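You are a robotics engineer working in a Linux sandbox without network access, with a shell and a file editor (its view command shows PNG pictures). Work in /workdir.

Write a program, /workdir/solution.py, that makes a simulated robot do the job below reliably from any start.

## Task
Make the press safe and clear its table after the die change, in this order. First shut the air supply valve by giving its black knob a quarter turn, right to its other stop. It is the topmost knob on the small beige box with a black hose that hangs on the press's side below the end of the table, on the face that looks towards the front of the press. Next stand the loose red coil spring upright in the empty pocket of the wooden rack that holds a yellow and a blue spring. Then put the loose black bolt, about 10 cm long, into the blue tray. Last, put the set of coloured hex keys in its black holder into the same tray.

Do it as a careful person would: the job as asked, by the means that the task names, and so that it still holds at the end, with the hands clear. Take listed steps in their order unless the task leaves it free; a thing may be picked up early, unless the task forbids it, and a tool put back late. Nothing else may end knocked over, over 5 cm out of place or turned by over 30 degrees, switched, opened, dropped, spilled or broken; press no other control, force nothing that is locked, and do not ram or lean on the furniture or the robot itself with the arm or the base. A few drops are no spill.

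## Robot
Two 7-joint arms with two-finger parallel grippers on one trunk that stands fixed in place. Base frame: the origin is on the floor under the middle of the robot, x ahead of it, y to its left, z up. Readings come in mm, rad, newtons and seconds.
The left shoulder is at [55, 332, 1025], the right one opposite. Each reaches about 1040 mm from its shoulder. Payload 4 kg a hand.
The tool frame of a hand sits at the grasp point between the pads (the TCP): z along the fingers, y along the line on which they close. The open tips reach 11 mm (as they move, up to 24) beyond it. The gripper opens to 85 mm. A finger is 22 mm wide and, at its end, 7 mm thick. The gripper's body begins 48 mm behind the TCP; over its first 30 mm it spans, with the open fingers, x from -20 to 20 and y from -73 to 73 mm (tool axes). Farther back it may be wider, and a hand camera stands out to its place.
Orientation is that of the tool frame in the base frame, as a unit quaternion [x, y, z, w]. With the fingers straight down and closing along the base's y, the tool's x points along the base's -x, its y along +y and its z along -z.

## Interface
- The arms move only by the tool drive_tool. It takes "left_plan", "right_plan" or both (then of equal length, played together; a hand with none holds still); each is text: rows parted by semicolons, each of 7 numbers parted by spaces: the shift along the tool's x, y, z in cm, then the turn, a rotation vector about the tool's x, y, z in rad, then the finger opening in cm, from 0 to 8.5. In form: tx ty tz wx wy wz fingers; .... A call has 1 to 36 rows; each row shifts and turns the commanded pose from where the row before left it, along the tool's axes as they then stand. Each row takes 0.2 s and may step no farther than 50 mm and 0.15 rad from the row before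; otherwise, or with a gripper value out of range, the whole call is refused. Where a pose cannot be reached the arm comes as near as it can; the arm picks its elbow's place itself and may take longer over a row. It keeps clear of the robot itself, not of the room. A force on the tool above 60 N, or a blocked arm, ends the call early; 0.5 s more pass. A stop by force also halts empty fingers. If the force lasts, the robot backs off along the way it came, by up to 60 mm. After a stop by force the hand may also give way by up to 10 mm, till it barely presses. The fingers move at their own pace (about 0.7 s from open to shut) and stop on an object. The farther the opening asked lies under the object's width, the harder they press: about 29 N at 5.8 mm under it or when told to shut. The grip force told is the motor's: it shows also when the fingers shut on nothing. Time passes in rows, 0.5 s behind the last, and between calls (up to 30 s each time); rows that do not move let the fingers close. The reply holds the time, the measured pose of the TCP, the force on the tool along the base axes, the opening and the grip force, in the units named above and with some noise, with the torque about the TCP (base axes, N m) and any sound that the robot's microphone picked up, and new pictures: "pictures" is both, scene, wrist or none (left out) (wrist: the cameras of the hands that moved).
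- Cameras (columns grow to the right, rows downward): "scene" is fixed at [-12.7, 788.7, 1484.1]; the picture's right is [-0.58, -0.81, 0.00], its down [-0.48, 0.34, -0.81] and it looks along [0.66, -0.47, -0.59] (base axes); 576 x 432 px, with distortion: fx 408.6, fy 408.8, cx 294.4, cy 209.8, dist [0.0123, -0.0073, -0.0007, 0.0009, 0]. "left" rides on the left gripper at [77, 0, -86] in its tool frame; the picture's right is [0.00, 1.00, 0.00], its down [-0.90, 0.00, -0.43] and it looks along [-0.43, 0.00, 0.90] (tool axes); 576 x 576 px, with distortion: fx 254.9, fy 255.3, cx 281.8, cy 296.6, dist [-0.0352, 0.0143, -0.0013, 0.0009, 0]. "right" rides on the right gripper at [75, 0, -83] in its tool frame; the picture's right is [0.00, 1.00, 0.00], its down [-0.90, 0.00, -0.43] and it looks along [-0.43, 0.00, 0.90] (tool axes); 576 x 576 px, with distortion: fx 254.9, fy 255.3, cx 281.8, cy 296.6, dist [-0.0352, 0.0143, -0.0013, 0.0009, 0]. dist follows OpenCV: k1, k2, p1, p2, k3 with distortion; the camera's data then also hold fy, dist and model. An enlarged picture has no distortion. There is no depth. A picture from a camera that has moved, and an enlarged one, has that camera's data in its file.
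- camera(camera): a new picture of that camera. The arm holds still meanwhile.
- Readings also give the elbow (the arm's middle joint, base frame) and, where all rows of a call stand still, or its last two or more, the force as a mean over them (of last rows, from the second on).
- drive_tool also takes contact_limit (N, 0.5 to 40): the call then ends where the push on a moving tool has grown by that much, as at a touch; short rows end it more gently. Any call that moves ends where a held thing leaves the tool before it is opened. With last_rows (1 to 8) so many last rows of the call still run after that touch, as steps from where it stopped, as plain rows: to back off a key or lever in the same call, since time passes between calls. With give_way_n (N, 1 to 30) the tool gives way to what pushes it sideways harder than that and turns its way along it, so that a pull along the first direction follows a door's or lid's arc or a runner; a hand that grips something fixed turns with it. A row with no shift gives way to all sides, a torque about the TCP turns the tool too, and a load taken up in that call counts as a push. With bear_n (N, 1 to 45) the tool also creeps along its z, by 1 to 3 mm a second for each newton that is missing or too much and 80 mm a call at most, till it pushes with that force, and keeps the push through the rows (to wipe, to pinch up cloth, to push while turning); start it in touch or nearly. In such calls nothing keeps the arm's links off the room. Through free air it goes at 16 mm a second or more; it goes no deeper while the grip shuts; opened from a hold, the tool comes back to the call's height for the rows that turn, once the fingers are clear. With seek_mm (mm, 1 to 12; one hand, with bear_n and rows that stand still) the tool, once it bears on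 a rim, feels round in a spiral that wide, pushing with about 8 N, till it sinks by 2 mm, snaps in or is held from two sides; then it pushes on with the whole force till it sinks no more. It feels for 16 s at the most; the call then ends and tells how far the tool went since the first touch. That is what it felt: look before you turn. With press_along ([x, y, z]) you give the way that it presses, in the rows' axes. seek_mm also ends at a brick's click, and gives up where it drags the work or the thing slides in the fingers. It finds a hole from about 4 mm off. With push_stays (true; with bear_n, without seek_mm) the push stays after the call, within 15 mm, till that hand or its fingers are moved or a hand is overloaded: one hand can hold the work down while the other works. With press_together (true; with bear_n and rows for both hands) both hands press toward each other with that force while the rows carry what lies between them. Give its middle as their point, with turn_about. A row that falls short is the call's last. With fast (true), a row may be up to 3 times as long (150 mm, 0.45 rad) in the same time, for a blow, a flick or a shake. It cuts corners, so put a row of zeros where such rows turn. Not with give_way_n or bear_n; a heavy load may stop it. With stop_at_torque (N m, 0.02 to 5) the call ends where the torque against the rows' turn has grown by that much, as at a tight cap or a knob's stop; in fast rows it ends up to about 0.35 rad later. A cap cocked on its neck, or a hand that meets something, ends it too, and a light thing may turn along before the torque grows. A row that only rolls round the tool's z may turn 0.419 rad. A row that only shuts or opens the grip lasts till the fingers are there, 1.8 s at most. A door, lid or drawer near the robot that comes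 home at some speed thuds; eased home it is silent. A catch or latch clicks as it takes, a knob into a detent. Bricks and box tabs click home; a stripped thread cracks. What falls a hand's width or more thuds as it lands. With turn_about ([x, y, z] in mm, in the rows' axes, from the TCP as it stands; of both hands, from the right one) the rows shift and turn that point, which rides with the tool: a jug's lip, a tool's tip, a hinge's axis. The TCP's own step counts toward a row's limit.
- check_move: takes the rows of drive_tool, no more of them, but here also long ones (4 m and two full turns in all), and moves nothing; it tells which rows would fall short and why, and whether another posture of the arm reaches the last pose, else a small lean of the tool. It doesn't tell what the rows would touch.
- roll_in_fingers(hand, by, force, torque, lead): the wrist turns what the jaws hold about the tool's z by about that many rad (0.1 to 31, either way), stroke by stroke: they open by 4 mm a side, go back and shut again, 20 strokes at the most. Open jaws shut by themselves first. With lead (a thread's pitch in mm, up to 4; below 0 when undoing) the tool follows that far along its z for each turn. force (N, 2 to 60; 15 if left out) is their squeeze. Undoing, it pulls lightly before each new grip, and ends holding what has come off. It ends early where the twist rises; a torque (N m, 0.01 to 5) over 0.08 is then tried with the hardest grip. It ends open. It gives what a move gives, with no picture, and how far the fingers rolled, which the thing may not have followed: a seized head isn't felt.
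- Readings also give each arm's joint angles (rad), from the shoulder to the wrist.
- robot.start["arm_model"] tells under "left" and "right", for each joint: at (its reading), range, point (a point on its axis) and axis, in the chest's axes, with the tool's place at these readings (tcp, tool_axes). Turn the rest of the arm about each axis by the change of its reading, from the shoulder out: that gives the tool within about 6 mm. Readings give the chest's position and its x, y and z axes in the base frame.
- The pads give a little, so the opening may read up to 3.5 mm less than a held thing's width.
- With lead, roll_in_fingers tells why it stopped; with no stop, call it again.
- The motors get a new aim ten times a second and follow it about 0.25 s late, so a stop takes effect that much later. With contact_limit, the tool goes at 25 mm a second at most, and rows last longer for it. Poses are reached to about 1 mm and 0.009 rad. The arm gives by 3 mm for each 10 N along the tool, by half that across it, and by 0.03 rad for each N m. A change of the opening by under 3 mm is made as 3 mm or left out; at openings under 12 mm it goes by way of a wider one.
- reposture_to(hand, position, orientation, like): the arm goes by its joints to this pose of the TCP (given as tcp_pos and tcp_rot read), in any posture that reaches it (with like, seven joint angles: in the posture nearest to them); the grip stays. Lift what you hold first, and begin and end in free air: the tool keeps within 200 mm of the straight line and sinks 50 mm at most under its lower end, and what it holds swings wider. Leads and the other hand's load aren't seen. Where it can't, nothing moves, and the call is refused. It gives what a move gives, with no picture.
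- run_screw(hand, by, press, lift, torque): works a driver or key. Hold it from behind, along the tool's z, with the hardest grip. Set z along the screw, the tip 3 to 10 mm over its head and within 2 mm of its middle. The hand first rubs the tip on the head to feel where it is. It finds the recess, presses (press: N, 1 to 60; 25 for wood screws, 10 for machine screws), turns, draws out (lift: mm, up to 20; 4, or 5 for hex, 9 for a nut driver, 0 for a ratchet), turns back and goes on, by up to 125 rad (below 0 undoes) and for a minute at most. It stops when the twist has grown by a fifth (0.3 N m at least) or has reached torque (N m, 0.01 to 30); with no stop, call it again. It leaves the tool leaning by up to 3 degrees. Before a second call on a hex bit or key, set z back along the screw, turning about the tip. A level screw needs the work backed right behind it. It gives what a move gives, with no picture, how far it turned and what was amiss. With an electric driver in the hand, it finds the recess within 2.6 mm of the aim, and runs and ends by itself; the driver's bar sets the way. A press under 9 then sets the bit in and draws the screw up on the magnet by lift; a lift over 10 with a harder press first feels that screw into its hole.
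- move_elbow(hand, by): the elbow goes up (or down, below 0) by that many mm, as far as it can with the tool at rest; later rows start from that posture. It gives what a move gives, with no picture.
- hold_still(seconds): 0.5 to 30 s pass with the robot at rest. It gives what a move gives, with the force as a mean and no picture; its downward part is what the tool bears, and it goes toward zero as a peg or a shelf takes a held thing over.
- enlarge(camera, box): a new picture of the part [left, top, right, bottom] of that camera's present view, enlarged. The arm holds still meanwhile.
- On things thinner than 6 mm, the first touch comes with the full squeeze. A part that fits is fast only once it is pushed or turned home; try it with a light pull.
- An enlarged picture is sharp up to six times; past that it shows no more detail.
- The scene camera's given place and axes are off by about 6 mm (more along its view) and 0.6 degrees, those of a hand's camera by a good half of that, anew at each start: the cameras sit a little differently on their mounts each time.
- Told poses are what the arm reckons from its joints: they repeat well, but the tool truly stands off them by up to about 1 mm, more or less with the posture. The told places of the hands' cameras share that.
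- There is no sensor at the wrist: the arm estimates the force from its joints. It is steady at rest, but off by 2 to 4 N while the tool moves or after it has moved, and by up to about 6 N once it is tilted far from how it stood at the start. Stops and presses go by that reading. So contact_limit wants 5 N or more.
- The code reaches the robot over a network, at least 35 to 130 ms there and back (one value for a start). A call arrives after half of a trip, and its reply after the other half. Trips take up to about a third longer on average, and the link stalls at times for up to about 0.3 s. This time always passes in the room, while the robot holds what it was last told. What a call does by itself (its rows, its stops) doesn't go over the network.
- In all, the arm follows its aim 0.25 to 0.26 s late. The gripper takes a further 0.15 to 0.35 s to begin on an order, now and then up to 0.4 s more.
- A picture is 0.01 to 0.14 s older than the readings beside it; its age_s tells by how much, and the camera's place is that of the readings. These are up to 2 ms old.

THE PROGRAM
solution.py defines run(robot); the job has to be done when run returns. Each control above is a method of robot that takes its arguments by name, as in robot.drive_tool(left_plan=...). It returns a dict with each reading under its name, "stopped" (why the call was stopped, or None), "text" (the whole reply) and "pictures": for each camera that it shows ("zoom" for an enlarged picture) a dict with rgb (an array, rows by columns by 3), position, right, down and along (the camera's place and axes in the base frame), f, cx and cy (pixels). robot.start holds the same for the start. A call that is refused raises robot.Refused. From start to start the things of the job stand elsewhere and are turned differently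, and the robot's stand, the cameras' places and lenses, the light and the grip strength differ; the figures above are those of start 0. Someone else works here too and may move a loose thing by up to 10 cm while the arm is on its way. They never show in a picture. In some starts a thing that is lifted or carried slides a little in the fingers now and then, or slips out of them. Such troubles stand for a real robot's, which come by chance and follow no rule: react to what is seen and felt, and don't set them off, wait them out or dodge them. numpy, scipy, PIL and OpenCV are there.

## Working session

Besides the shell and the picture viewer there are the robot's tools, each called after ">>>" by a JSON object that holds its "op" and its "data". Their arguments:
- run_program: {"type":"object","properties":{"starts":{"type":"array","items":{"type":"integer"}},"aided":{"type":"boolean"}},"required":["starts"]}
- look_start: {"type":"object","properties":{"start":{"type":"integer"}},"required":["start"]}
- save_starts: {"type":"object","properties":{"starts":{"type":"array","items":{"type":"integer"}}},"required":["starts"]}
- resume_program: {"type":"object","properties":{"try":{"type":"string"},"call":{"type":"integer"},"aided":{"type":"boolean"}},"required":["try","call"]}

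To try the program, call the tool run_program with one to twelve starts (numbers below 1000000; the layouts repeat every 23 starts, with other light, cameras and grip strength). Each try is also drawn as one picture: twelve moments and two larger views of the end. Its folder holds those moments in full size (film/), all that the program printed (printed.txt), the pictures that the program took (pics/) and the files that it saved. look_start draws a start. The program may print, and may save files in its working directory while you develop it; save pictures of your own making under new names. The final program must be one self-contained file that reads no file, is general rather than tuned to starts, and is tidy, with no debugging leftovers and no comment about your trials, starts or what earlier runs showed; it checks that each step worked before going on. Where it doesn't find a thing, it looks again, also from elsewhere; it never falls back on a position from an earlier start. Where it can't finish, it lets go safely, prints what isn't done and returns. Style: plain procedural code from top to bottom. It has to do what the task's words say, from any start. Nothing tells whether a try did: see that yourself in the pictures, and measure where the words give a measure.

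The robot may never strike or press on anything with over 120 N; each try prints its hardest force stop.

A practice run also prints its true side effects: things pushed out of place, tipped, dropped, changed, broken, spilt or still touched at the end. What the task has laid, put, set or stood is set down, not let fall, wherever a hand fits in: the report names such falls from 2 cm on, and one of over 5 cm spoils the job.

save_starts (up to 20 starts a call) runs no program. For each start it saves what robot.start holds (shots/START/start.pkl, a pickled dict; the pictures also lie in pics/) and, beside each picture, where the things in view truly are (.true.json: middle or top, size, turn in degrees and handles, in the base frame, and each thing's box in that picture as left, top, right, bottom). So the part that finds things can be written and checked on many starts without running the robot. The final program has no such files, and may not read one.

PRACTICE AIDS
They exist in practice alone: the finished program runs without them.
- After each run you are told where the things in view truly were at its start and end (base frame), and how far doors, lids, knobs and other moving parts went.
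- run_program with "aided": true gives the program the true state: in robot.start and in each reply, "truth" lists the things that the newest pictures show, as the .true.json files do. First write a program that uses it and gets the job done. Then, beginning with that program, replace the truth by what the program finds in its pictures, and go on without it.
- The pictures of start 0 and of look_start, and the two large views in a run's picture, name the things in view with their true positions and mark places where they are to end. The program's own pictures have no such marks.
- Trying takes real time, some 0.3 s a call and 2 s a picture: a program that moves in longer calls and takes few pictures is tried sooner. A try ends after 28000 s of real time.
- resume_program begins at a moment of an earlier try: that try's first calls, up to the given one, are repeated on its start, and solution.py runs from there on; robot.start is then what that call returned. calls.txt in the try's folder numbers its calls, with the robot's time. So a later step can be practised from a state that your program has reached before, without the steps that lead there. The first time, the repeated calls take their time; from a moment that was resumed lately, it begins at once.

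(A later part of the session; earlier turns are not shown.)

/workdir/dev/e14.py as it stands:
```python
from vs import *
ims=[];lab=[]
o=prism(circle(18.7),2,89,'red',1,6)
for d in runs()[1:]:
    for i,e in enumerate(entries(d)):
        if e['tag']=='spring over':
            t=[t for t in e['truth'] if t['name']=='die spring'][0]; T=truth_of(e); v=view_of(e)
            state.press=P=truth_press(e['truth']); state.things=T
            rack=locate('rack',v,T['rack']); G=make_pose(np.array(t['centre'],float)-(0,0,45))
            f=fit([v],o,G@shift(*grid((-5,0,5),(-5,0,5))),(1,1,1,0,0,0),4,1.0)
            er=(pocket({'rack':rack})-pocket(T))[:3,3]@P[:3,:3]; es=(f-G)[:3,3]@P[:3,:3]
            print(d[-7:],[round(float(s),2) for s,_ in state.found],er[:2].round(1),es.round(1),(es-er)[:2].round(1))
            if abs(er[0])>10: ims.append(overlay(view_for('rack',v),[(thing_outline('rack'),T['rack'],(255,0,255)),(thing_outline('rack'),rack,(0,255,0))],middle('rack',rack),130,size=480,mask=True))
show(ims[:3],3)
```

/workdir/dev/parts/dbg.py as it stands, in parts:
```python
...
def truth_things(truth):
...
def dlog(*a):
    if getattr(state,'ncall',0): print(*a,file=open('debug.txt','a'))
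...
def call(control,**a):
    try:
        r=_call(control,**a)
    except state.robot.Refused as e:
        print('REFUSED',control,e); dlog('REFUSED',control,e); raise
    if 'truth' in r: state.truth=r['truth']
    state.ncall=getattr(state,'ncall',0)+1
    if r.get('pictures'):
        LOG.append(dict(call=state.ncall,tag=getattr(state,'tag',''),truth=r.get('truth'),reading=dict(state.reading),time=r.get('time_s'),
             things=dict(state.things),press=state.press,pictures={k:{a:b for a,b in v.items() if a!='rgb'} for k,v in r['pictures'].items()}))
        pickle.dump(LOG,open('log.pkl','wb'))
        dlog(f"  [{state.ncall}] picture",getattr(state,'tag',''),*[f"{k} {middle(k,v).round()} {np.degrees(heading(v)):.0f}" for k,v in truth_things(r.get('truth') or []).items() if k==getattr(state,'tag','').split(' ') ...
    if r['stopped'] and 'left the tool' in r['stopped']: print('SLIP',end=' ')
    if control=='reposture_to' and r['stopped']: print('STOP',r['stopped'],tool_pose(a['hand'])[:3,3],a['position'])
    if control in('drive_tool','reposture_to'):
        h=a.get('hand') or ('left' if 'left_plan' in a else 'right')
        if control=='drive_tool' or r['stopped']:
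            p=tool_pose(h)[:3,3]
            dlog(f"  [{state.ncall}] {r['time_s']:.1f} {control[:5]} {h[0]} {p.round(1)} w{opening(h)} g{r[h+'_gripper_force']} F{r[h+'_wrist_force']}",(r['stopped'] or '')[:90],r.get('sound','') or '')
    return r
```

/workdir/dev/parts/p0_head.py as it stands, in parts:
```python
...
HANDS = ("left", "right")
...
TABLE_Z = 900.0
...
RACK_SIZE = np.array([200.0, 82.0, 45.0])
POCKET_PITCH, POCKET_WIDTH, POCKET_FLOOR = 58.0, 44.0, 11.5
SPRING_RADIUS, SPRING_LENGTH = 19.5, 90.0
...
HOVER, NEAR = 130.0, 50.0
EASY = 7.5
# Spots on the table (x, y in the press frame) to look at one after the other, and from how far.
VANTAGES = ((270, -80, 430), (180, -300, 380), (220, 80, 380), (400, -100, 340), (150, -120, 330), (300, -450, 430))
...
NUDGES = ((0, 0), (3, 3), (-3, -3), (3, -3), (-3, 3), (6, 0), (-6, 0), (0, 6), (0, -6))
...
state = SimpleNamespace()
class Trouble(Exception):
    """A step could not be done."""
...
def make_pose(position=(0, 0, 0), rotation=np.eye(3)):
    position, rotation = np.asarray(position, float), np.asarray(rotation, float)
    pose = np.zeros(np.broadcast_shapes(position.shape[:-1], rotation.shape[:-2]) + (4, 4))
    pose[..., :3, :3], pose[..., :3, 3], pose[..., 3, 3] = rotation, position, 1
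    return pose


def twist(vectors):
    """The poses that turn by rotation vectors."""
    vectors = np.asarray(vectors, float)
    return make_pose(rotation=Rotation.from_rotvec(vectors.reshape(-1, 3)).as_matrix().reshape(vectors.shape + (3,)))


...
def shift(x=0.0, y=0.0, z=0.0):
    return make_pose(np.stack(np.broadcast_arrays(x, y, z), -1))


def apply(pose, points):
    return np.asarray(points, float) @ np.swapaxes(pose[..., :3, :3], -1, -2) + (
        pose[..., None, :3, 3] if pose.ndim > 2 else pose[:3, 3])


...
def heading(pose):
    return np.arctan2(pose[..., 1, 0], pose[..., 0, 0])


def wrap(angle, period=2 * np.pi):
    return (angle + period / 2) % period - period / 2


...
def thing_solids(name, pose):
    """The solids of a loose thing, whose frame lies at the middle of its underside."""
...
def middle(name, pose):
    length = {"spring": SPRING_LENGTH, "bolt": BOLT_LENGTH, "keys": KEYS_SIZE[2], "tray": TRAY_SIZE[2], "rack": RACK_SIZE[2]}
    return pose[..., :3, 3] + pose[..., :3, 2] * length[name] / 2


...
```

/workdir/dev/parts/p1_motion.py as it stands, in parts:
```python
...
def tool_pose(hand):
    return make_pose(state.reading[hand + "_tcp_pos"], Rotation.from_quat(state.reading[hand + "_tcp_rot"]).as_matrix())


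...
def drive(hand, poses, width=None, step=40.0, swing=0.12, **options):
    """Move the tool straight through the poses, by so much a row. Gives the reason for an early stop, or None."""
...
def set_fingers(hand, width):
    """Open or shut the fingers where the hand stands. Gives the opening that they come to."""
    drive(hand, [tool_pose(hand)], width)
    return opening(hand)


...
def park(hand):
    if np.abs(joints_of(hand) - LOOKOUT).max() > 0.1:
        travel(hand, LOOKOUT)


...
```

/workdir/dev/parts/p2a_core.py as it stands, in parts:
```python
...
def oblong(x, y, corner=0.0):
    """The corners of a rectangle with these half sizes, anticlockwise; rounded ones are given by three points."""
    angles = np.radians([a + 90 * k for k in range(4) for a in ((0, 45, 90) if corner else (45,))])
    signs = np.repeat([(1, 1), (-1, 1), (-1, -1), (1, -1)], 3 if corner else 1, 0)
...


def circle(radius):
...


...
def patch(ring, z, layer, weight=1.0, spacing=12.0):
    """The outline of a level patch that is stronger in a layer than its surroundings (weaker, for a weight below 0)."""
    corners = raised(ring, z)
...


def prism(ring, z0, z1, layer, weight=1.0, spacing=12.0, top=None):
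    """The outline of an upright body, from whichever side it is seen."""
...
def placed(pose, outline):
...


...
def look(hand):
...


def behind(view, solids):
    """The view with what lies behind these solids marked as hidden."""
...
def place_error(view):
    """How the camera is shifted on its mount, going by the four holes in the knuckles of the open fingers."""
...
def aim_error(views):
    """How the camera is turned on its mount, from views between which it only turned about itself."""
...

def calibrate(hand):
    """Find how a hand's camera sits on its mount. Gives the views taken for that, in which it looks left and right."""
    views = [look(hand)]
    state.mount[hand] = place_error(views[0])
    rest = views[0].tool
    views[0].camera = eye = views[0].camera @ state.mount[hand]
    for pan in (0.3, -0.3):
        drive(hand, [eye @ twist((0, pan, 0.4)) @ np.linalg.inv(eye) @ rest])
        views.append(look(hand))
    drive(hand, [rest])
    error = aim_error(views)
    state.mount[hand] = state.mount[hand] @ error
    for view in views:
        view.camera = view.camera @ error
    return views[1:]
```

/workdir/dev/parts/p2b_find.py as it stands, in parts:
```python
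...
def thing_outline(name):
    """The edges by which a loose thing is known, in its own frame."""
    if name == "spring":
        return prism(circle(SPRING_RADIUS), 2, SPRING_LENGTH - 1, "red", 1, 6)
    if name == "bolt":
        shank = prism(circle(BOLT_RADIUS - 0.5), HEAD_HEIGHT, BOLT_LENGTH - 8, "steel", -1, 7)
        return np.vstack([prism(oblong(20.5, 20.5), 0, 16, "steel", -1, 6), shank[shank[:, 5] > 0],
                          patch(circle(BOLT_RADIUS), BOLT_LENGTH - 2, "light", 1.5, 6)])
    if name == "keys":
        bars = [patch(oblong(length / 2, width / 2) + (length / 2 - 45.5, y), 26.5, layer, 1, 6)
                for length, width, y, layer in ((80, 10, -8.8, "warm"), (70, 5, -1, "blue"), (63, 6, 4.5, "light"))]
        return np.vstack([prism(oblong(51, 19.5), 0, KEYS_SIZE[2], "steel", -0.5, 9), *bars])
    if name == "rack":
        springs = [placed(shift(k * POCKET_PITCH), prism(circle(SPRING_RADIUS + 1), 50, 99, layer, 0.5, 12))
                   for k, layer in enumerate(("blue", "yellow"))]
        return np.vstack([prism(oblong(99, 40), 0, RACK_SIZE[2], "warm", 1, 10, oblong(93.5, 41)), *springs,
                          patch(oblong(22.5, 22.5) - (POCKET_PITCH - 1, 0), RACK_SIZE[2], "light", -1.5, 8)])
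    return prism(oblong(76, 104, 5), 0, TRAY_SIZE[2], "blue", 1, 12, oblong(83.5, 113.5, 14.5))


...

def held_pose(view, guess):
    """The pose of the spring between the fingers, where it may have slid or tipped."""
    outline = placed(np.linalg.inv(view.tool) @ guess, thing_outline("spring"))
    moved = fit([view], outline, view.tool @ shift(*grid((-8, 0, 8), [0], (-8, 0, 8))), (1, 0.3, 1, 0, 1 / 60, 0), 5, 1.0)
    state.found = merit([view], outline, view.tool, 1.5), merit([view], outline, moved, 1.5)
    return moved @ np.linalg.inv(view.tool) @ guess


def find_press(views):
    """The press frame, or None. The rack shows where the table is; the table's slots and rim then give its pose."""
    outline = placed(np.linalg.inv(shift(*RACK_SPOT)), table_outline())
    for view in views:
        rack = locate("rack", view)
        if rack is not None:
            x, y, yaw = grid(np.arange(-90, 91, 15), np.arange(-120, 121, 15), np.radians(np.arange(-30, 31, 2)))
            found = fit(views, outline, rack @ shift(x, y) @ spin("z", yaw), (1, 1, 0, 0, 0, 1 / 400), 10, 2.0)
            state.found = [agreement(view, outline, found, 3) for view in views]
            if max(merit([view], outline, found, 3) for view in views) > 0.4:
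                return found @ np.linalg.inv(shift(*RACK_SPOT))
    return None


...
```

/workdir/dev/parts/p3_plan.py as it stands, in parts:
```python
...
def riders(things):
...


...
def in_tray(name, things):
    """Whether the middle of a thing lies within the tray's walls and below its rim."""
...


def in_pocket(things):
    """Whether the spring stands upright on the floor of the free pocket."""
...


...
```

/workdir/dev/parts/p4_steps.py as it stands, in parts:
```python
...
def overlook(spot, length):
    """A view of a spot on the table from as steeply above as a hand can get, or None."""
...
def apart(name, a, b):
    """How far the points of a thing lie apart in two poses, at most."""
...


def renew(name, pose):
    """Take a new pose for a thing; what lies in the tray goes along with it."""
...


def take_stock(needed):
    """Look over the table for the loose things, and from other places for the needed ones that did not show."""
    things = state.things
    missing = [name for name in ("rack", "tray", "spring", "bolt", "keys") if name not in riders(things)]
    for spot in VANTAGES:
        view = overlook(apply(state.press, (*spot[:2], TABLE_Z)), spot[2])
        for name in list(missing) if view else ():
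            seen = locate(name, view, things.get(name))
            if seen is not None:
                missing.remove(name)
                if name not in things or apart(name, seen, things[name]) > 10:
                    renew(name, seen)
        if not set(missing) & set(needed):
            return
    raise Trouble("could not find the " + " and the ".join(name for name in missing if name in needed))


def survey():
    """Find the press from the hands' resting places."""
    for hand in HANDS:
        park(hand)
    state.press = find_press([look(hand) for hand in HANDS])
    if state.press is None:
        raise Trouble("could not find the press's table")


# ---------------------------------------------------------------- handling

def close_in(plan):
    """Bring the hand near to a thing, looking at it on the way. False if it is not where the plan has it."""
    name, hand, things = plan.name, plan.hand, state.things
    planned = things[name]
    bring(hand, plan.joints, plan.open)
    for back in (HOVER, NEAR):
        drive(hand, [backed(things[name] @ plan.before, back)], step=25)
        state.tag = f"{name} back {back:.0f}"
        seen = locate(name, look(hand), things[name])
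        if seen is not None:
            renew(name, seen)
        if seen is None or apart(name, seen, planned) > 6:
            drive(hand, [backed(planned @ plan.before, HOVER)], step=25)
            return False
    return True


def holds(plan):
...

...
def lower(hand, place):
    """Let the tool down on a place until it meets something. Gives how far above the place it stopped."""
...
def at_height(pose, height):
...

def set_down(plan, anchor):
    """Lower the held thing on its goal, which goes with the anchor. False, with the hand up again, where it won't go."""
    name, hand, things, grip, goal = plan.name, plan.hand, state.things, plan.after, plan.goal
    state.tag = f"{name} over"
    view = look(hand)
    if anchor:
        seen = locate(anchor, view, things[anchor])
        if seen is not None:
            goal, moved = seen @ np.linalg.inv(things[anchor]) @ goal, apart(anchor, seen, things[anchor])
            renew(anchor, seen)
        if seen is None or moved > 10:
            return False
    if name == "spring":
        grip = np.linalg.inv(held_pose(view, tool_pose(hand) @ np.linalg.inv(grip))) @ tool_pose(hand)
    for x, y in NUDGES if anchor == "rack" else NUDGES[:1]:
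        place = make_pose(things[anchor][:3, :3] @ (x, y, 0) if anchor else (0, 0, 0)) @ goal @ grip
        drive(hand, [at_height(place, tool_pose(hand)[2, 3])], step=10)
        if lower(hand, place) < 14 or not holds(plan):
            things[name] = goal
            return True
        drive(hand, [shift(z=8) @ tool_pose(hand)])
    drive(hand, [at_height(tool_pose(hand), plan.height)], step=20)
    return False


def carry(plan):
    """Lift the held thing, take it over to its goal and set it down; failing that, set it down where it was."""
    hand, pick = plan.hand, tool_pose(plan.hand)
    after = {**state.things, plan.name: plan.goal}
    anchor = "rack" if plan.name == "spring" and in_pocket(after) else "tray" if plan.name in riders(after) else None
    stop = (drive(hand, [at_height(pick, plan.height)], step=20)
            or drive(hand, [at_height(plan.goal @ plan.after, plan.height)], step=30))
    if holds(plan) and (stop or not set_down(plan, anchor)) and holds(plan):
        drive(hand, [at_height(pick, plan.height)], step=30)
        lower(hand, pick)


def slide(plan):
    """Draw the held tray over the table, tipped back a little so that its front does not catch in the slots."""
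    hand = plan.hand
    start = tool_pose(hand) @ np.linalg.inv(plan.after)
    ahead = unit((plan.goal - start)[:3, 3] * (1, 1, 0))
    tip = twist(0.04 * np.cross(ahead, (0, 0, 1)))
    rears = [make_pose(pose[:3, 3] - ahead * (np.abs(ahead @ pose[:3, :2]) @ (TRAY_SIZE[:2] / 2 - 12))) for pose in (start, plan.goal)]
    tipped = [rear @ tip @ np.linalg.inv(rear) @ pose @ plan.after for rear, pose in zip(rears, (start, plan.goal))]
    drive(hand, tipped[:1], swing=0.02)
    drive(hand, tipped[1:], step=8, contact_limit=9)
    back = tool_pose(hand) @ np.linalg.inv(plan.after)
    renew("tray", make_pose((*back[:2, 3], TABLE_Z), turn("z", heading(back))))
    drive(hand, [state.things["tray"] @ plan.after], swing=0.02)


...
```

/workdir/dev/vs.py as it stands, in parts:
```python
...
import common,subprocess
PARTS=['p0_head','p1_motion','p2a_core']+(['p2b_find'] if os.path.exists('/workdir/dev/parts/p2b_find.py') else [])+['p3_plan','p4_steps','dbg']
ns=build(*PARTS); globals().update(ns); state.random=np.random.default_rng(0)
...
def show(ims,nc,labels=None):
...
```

View /workdir/dev/t.png

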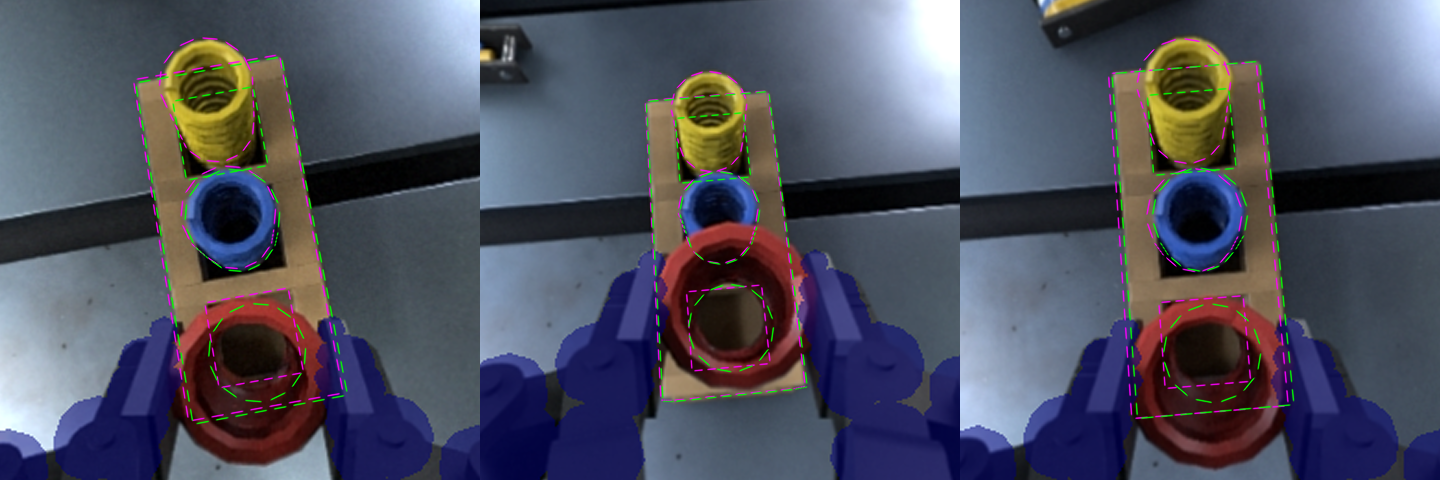

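```bash
cd /workdir/dev; python - <<'E'
p='parts/p2b_find.py'; s=open(p).read()
a=s.index('        springs = [placed(shift(k * POCKET_PITCH)'); b=s.index('    return prism(oblong(76')
s=s[:a]+'''        springs = [placed(shift(k * POCKET_PITCH), prism(circle(SPRING_RADIUS + 1), 50, 99, layer, 0.5 + 0.5 * k, 12))
                   for k, layer in enumerate(("blue", "yellow"))]
        pockets = [patch(oblong(22.5, 22.5) + (k * POCKET_PITCH, 0), RACK_SIZE[2], "light", -1, 9) for k in (-1, 0, 1)]
        return np.vstack([prism(oblong(99, 40), 0, RACK_SIZE[2], "warm", 1, 10, oblong(93.5, 41)), *springs, *pockets])
'''+s[b:]
a=s.index('def held_pose('); b=s.index('def find_press(')
s=s[:a]+s[b:]
s=s.replace('prism(circle(SPRING_RADIUS), 2, SPRING_LENGTH - 1','prism(circle(SPRING_RADIUS - 0.5), 2, SPRING_LENGTH - 1')
open(p,'w').write(s)

p='parts/p2a_core.py'; s=open(p).read()
s=s[:s.index('def calibrate(hand):')]+'''def glance(view, vector):
    """A new view, with the camera turned about itself from the given one."""
    drive(view.hand, [view.camera @ twist(vector) @ np.linalg.inv(view.camera) @ view.tool])
    return look(view.hand)


def calibrate(hand):
    """Find how a hand's camera sits on its mount. Gives the two sideways views that were taken for that."""
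    first = look(hand)
    state.mount[hand] = place_error(first)
    first.camera = first.camera @ state.mount[hand]
    views = [glance(first, (0, pan, 0.4)) for pan in (0.3, -0.3)]
    error = aim_error([first, *views])
    state.mount[hand] = state.mount[hand] @ error
    for view in views:
        view.camera = view.camera @ error
    return views


'''
open(p,'w').write(s)

p='parts/p4_steps.py'; s=open(p).read()
a=s.index('def take_stock('); b=s.index('# ---------------------------------------------------------------- handling')
s=s[:a]+'''def take_stock(needed):
    """Look over the table for the loose things, and from other places for the needed ones that did not show."""
    things, missing = state.things, ["rack", "tray", "spring", "keys", "bolt"]
    for spot in VANTAGES:
        view = overlook(apply(state.press, (*spot[:2], TABLE_Z)), spot[2])
        for name in list(missing) if view else ():
            seen = locate(name, view, things.get(name))
            if name in riders(things) and (seen is None or not in_tray(name, {**things, name: seen})):
                seen = things[name]
            if seen is not None:
                missing.remove(name)
                if name not in things or apart(name, seen, things[name]) > MOVED:
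                    renew(name, seen)
        if not set(missing) & set(needed):
            return
    raise Trouble("could not find the " + " and the ".join(name for name in missing if name in needed))


def survey():
    """Calibrate the hands' cameras and find the press, looking farther to the sides if need be."""
    for hand in HANDS:
        park(hand)
        set_fingers(hand, 85)
    views = calibrate("left") + calibrate("right")
    state.press = find_press(views)
    if state.press is None:
        state.press = find_press([glance(view, (0.2, pan, 0)) for view, pan in zip(views, (0.3, -0.3, 0.3, -0.3))])
    if state.press is None:
        raise Trouble("could not find the press's table")


'''+s[b:]
s=s.replace("apart(name, seen, planned) > 6:","apart(name, seen, planned) > MOVED:")
a=s.index('def set_down('); b=s.index('def slide(')
s=s[:a]+'''def set_down(plan, anchor):
    """Lower the held thing on its goal, which goes with the anchor. False, with the hand up again, where it won't go."""
    name, hand, things, goal = plan.name, plan.hand, state.things, plan.goal
    if anchor:
        state.tag = f"{name} over"
        view = behind(look(hand), thing_solids(name, tool_pose(hand) @ np.linalg.inv(plan.after)))
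        seen = locate(anchor, view, things[anchor])
        if seen is None or apart(anchor, seen, things[anchor]) > MOVED:
            return False
        goal = seen @ np.linalg.inv(things[anchor]) @ goal
        renew(anchor, seen)
    for x, y in NUDGES if anchor == "rack" else NUDGES[:1]:
        place = make_pose(state.press[:3, :3] @ (x, y, 0)) @ goal @ plan.after
        drive(hand, [at_height(place, tool_pose(hand)[2, 3])], step=10)
        if lower(hand, place) < 14 or not holds(plan):
            things[name] = goal
            return True
        drive(hand, [shift(z=8) @ tool_pose(hand)])
    drive(hand, [at_height(tool_pose(hand), plan.height)], step=20)
    return False


def carry(plan):
    """Lift the held thing, take it over to its goal and set it down; failing that, set it down where it was."""
    hand, pick = plan.hand, tool_pose(plan.hand)
    after = {**state.things, plan.name: plan.goal}
    anchor = "rack" if plan.name == "spring" and in_pocket(after) else "tray" if plan.name in riders(after) else None
    stop = (drive(hand, [at_height(pick, plan.height)], step=20)
            or drive(hand, [at_height(plan.goal @ plan.after, plan.height)], step=30))
    if holds(plan) and (stop or not set_down(plan, anchor)) and holds(plan):
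        drive(hand, [at_height(pick, plan.height)], step=30)
        if holds(plan):
            lower(hand, pick)


'''+s[b:]
open(p,'w').write(s)
p='parts/p0_head.py'; s=open(p).read()
s=s.replace('EASY = 7.5','EASY = 7.5\nMOVED = 10.0')
open(p,'w').write(s)
p='parts/dbg.py'; s=open(p).read()
s=s.replace("things=dict(state.things),press","things=dict(state.things),mount=dict(state.mount),press")
s+='''
_locate=locate
def locate(name,view,guess=None):
    t=time.process_time(); r=_locate(name,view,guess)
    T=truth_things(getattr(state,'truth',None) or []).get(name); err=''
    if r is not None and T is not None:
        D=np.linalg.inv(T)@r; d=(middle(name,r)-middle(name,T))@T[:3,:3]; y=np.degrees(wrap(heading(D),{'spring':1e-6,'bolt':np.pi/2,'tray':np.pi}.get(name,2*np.pi)))
        err=f"err {d[0]:.1f} {d[1]:.1f} {d[2]:.1f} yaw {y:.1f}"+(' BAD' if np.linalg.norm(d)>10 or abs(y)>10 else '')
    dlog(f"     locate {name}",[round(float(s),2) for s,_ in state.found[1:]],None if r is None else (middle(name,r).round().tolist(),round(np.degrees(heading(r))),'up %.1f'%r[2,2]),err,'' if r is None or guess is None else 'moved %.0f'%apart(name,r,guess),'%.1fs'%(time.process_time()-t))
    return r
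_find_press=find_press
def find_press(views):
    r=_find_press(views); state.ncall=getattr(state,'ncall',0)
    dlog('     press',None if r is None else (r[:2,3],np.degrees(heading(r)).round(2)),np.ravel(state.found) if r is not None else '',[(m[:3,3],np.degrees(Rotation.from_matrix(m[:3,:3]).as_rotvec())) for m in state.mount.values()])
    return r
_find_knob=find_knob
def find_knob(view,guess):
    r=_find_knob(view,guess); dlog('     knob',None if r is None else (r[0][:3,3],np.degrees(r[1]).round(1)),state.found); return r
'''
open(p,'w').write(s)
E
cat > mk.sh <<'E'
#!/bin/bash
# mk.sh [extra]
cd /workdir/dev; cat parts/p0_head.py parts/p1_motion.py parts/p2a_core.py parts/p2b_find.py parts/p3_plan.py parts/p4_steps.py parts/dbg.py $1 > ../solution.py; python -m py_compile ../solution.py
E
./mk.sh; python e14.py | cut -c1-60 | head -24
```

```text
_start1 [0.33, 0.43, 0.35] [ 1.2 -0.8] [ 0.7 -1.1  3.4] [-0.
_start0 [0.33, 0.48, 0.41] [ 0.5 -1.6] [ 1.2 -0.4  1.3] [0.7
start16 [0.33, 0.55, 0.48] [-0.8 -2.4] [ 0.6 -1.8  0.8] [1.4
_start2 [0.33, 0.54, 0.47] [-0.3 -2.5] [ 1.9 -1.7  0.8] [2.2
_start3 [0.33, 0.52, 0.45] [-0.   0.6] [1.  1.  1.2] [1.  0.
_start5 [0.33, 0.54, 0.47] [ 1.6 -0.3] [ 0.8 -0.6 -1.3] [-0.
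_start6 [0.33, 0.45, 0.39] [-0.7 -0.1] [ 0.8 -0.1  2. ] [1.5
_start2 [0.33, 0.54, 0.47] [ 0.  -2.7] [ 2.  -1.   0.7] [2. 
_start3 [0.33, 0.52, 0.45] [-0.2  1.3] [ 1.2  0.1 -1.7] [ 1.
_start4 [0.33, 0.56, 0.49] [-0.6 -1.1] [2.3 0.4 0.7] [2.9 1.
_start8 [0.33, 0.54, 0.47] [-0.3 -2.6] [ 1.6 -0.3  0.5] [1.9
_start9 [0.33, 0.53, 0.46] [ 0.3 -1.3] [ 1.2 -1.1  2.8] [0.9
start10 [0.33, 0.48, 0.41] [-0.1  0.1] [ 1.6 -0.2  0.9] [ 1.
start12 [0.33, 0.55, 0.48] [-0.6  0.5] [ 1.6 -0.4  0.3] [ 2.
start13 [0.33, 0.52, 0.45] [-0.2 -0.8] [ 1.2 -0.6 -0. ] [1.4
start14 [0.33, 0.43, 0.36] [-0.2 -1.1] [ 0.4 -0.4  0.7] [0.7
start15 [0.33, 0.55, 0.48] [ 0.3 -1.5] [ 1.3 -2.3 -1.8] [ 1.
start17 [0.33, 0.43, 0.36] [ 0.4 -2.1] [ 1.2 -2.3  1.3] [ 0.
start18 [0.33, 0.54, 0.47] [ 0.2 -1.4] [ 1.2 -0.9 -1. ] [1.1
start19 [0.33, 0.57, 0.49] [0.4 0.4] [ 2.1 -0.8  0.7] [ 1.8 
start20 [0.33, 0.55, 0.47] [ 1.2 -1.2] [ 0.4 -0.5 -1.7] [-0.
start21 [0.33, 0.52, 0.45] [-0.4 -0.2] [ 1.9 -0.3  0.1] [ 2.
start22 [0.33, 0.54, 0.47] [ 2.3 -0.2] [2.2 1.1 4. ] [-0.1  
_start7 [0.33, 0.52, 0.45] [-1.1 -1.8] [ 1.6  0.1 -0.4] [2.7Traceback (most recent call last):
  File "/workdir/dev/e14.py", line 14, in <module>
    show(ims[:3],3)
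    ~~~~^^^^^^^^^^^
  File "/workdir/dev/vs.py", line 29, in show
    H=max(i.shape[0] for i in ims);W=max(i.shape[1] for i in ims); M=np.zeros(((len(ims)+nc-1)//nc*H,nc*W,3),np.uint8)
ValueError: max() iterable argument is empty
```

>>> {"op": "run_program", "data": {"starts": [19,1], "aided": true}}

```text
start 19: the program ran to its end; ended at 237 s after 115 calls; force stops 0; side effects: none; picture: runs/020_start19/film.png
truly, at the start (base frame, mm): air supply valve middle [504.0, 311.0, 533.0], turned to 45.0 degrees (shut -45.0, open 45.0); die spring middle [649.0, 290.0, 945.0], turned 128.0 degrees; free spring pocket top [831.0, 180.0, 911.0], turned 135.0 degrees; short slot bolt middle [695.0, 493.0, 950.0], turned 99.0 degrees; parts tray middle [770.0, 667.0, 937.0], turned 54.0 degrees; hex key set middle [914.0, 421.0, 914.0], turned 177.0 degrees
truly, at the end (base frame, mm): air supply valve middle [504.0, 311.0, 533.0], turned to -45.0 degrees (shut -45.0, open 45.0); die spring middle [830.0, 179.0, 957.0], turned 148.0 degrees; free spring pocket top [831.0, 180.0, 911.0], turned 135.0 degrees; short slot bolt middle [708.0, 683.0, 954.0], turned 144.0 degrees; parts tray middle [770.0, 667.0, 937.0], turned 54.0 degrees; hex key set middle [797.0, 650.0, 918.0], turned -136.0 degrees
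truly, parts that move: air supply valve turns from -45 (shut) to 45 (open) degrees: 45 at the start, -45 to 45 on the way, -45 at the end; right run button slides from 0 (shut) to 6 (open) mm: -0 at the start, -0 to -0 on the way, -0 at the end
move-spring/l/c2/t30 move-bolt/l/c5/t30 move-keys/l/c5/t35 move-keys/l/c5/t35 move-keys/l/c5/t30

start 1: the program ran to its end; ended at 394 s after 179 calls; force stops 0; side effects: none; picture: runs/020_start1/film.png
truly, at the start (base frame, mm): air supply valve middle [626.0, -36.0, 533.0], turned to 45.0 degrees (shut -45.0, open 45.0); die spring middle [885.0, -282.0, 945.0], turned 160.0 degrees; free spring pocket top [765.0, -360.0, 911.0], turned 90.0 degrees; short slot bolt middle [693.0, -98.0, 950.0], turned 54.0 degrees; parts tray middle [983.0, 76.0, 937.0], turned -79.0 degrees; hex key set middle [950.0, -166.0, 914.0], turned -72.0 degrees
truly, at the end (base frame, mm): air supply valve middle [626.0, -36.0, 533.0], turned to -45.0 degrees (shut -45.0, open 45.0); die spring middle [767.0, -360.0, 957.0], turned -163.0 degrees; free spring pocket top [765.0, -360.0, 911.0], turned 90.0 degrees; short slot bolt middle [911.0, 85.0, 954.0], turned 93.0 degrees; parts tray middle [974.0, 74.0, 937.0], turned -77.0 degrees; hex key set middle [1001.0, 95.0, 918.0], turned 33.0 degrees
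truly, parts that move: air supply valve turns from -45 (shut) to 45 (open) degrees: 45 at the start, -45 to 45 on the way, -45 at the end
move-spring/r/c2/t45 move-bolt/l/c5/t50 move-keys/l/c9/t65 move-tray/r/c3/t60 move-keys/r/c5/t30 move-tray/r/c3/t60
```

```bash
cd /workdir; ls; ls dev dev/parts; wc -l dev/parts/* solution.py; ls tries 2>/dev/null | tail -5
```

```text
__pycache__
dev
pics
runs
shots
solution.py
start0
dev:
avg.pkl
c1.py
c2.py
c3.py
c4.py
c5.py
common.py
data.py
ds.py
e1.py
e10.py
e11.py
e12.py
e13.py
e14.py
e2.py
e3.py
e4.py
e5.py
e6.py
e7.py
e8.py
e9.py
kin.py
m0.png
m1.png
m2.png
m3.png
mk.sh
mont.py
mounts.pkl
mounts4.pkl
o1.txt
o2.txt
obs.pkl
off.py
ortho.py
parts
res0.pkl
res1.pkl
summ.py
t.png
t1.py
t10.py
t11.py
t2.py
t3.py
t4.py
t5.py
t6.py
t7.py
t8.py
t9.py
tile.py
truecal.pkl
tune.py
v1.py
v10.py
v11.py
v2.py
v3.py
v4.py
v5.py
v6.py
v7.py
v8.py
v9.py
vs.py
x1.py
x2.py
x3.py
x4.py
x5.py
x6.py
x7.py
x8.py
x9.py
xlib.py

dev/parts:
dbg.py
p0_head.py
p1_motion.py
p2_truth.py
p2a_core.py
p2b_find.py
p3_plan.py
p4_steps.py
    69 dev/parts/dbg.py
   252 dev/parts/p0_head.py
   237 dev/parts/p1_motion.py
    23 dev/parts/p2_truth.py
   200 dev/parts/p2a_core.py
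   126 dev/parts/p2b_find.py
   292 dev/parts/p3_plan.py
   283 dev/parts/p4_steps.py
  1459 solution.py
  2941 total
```

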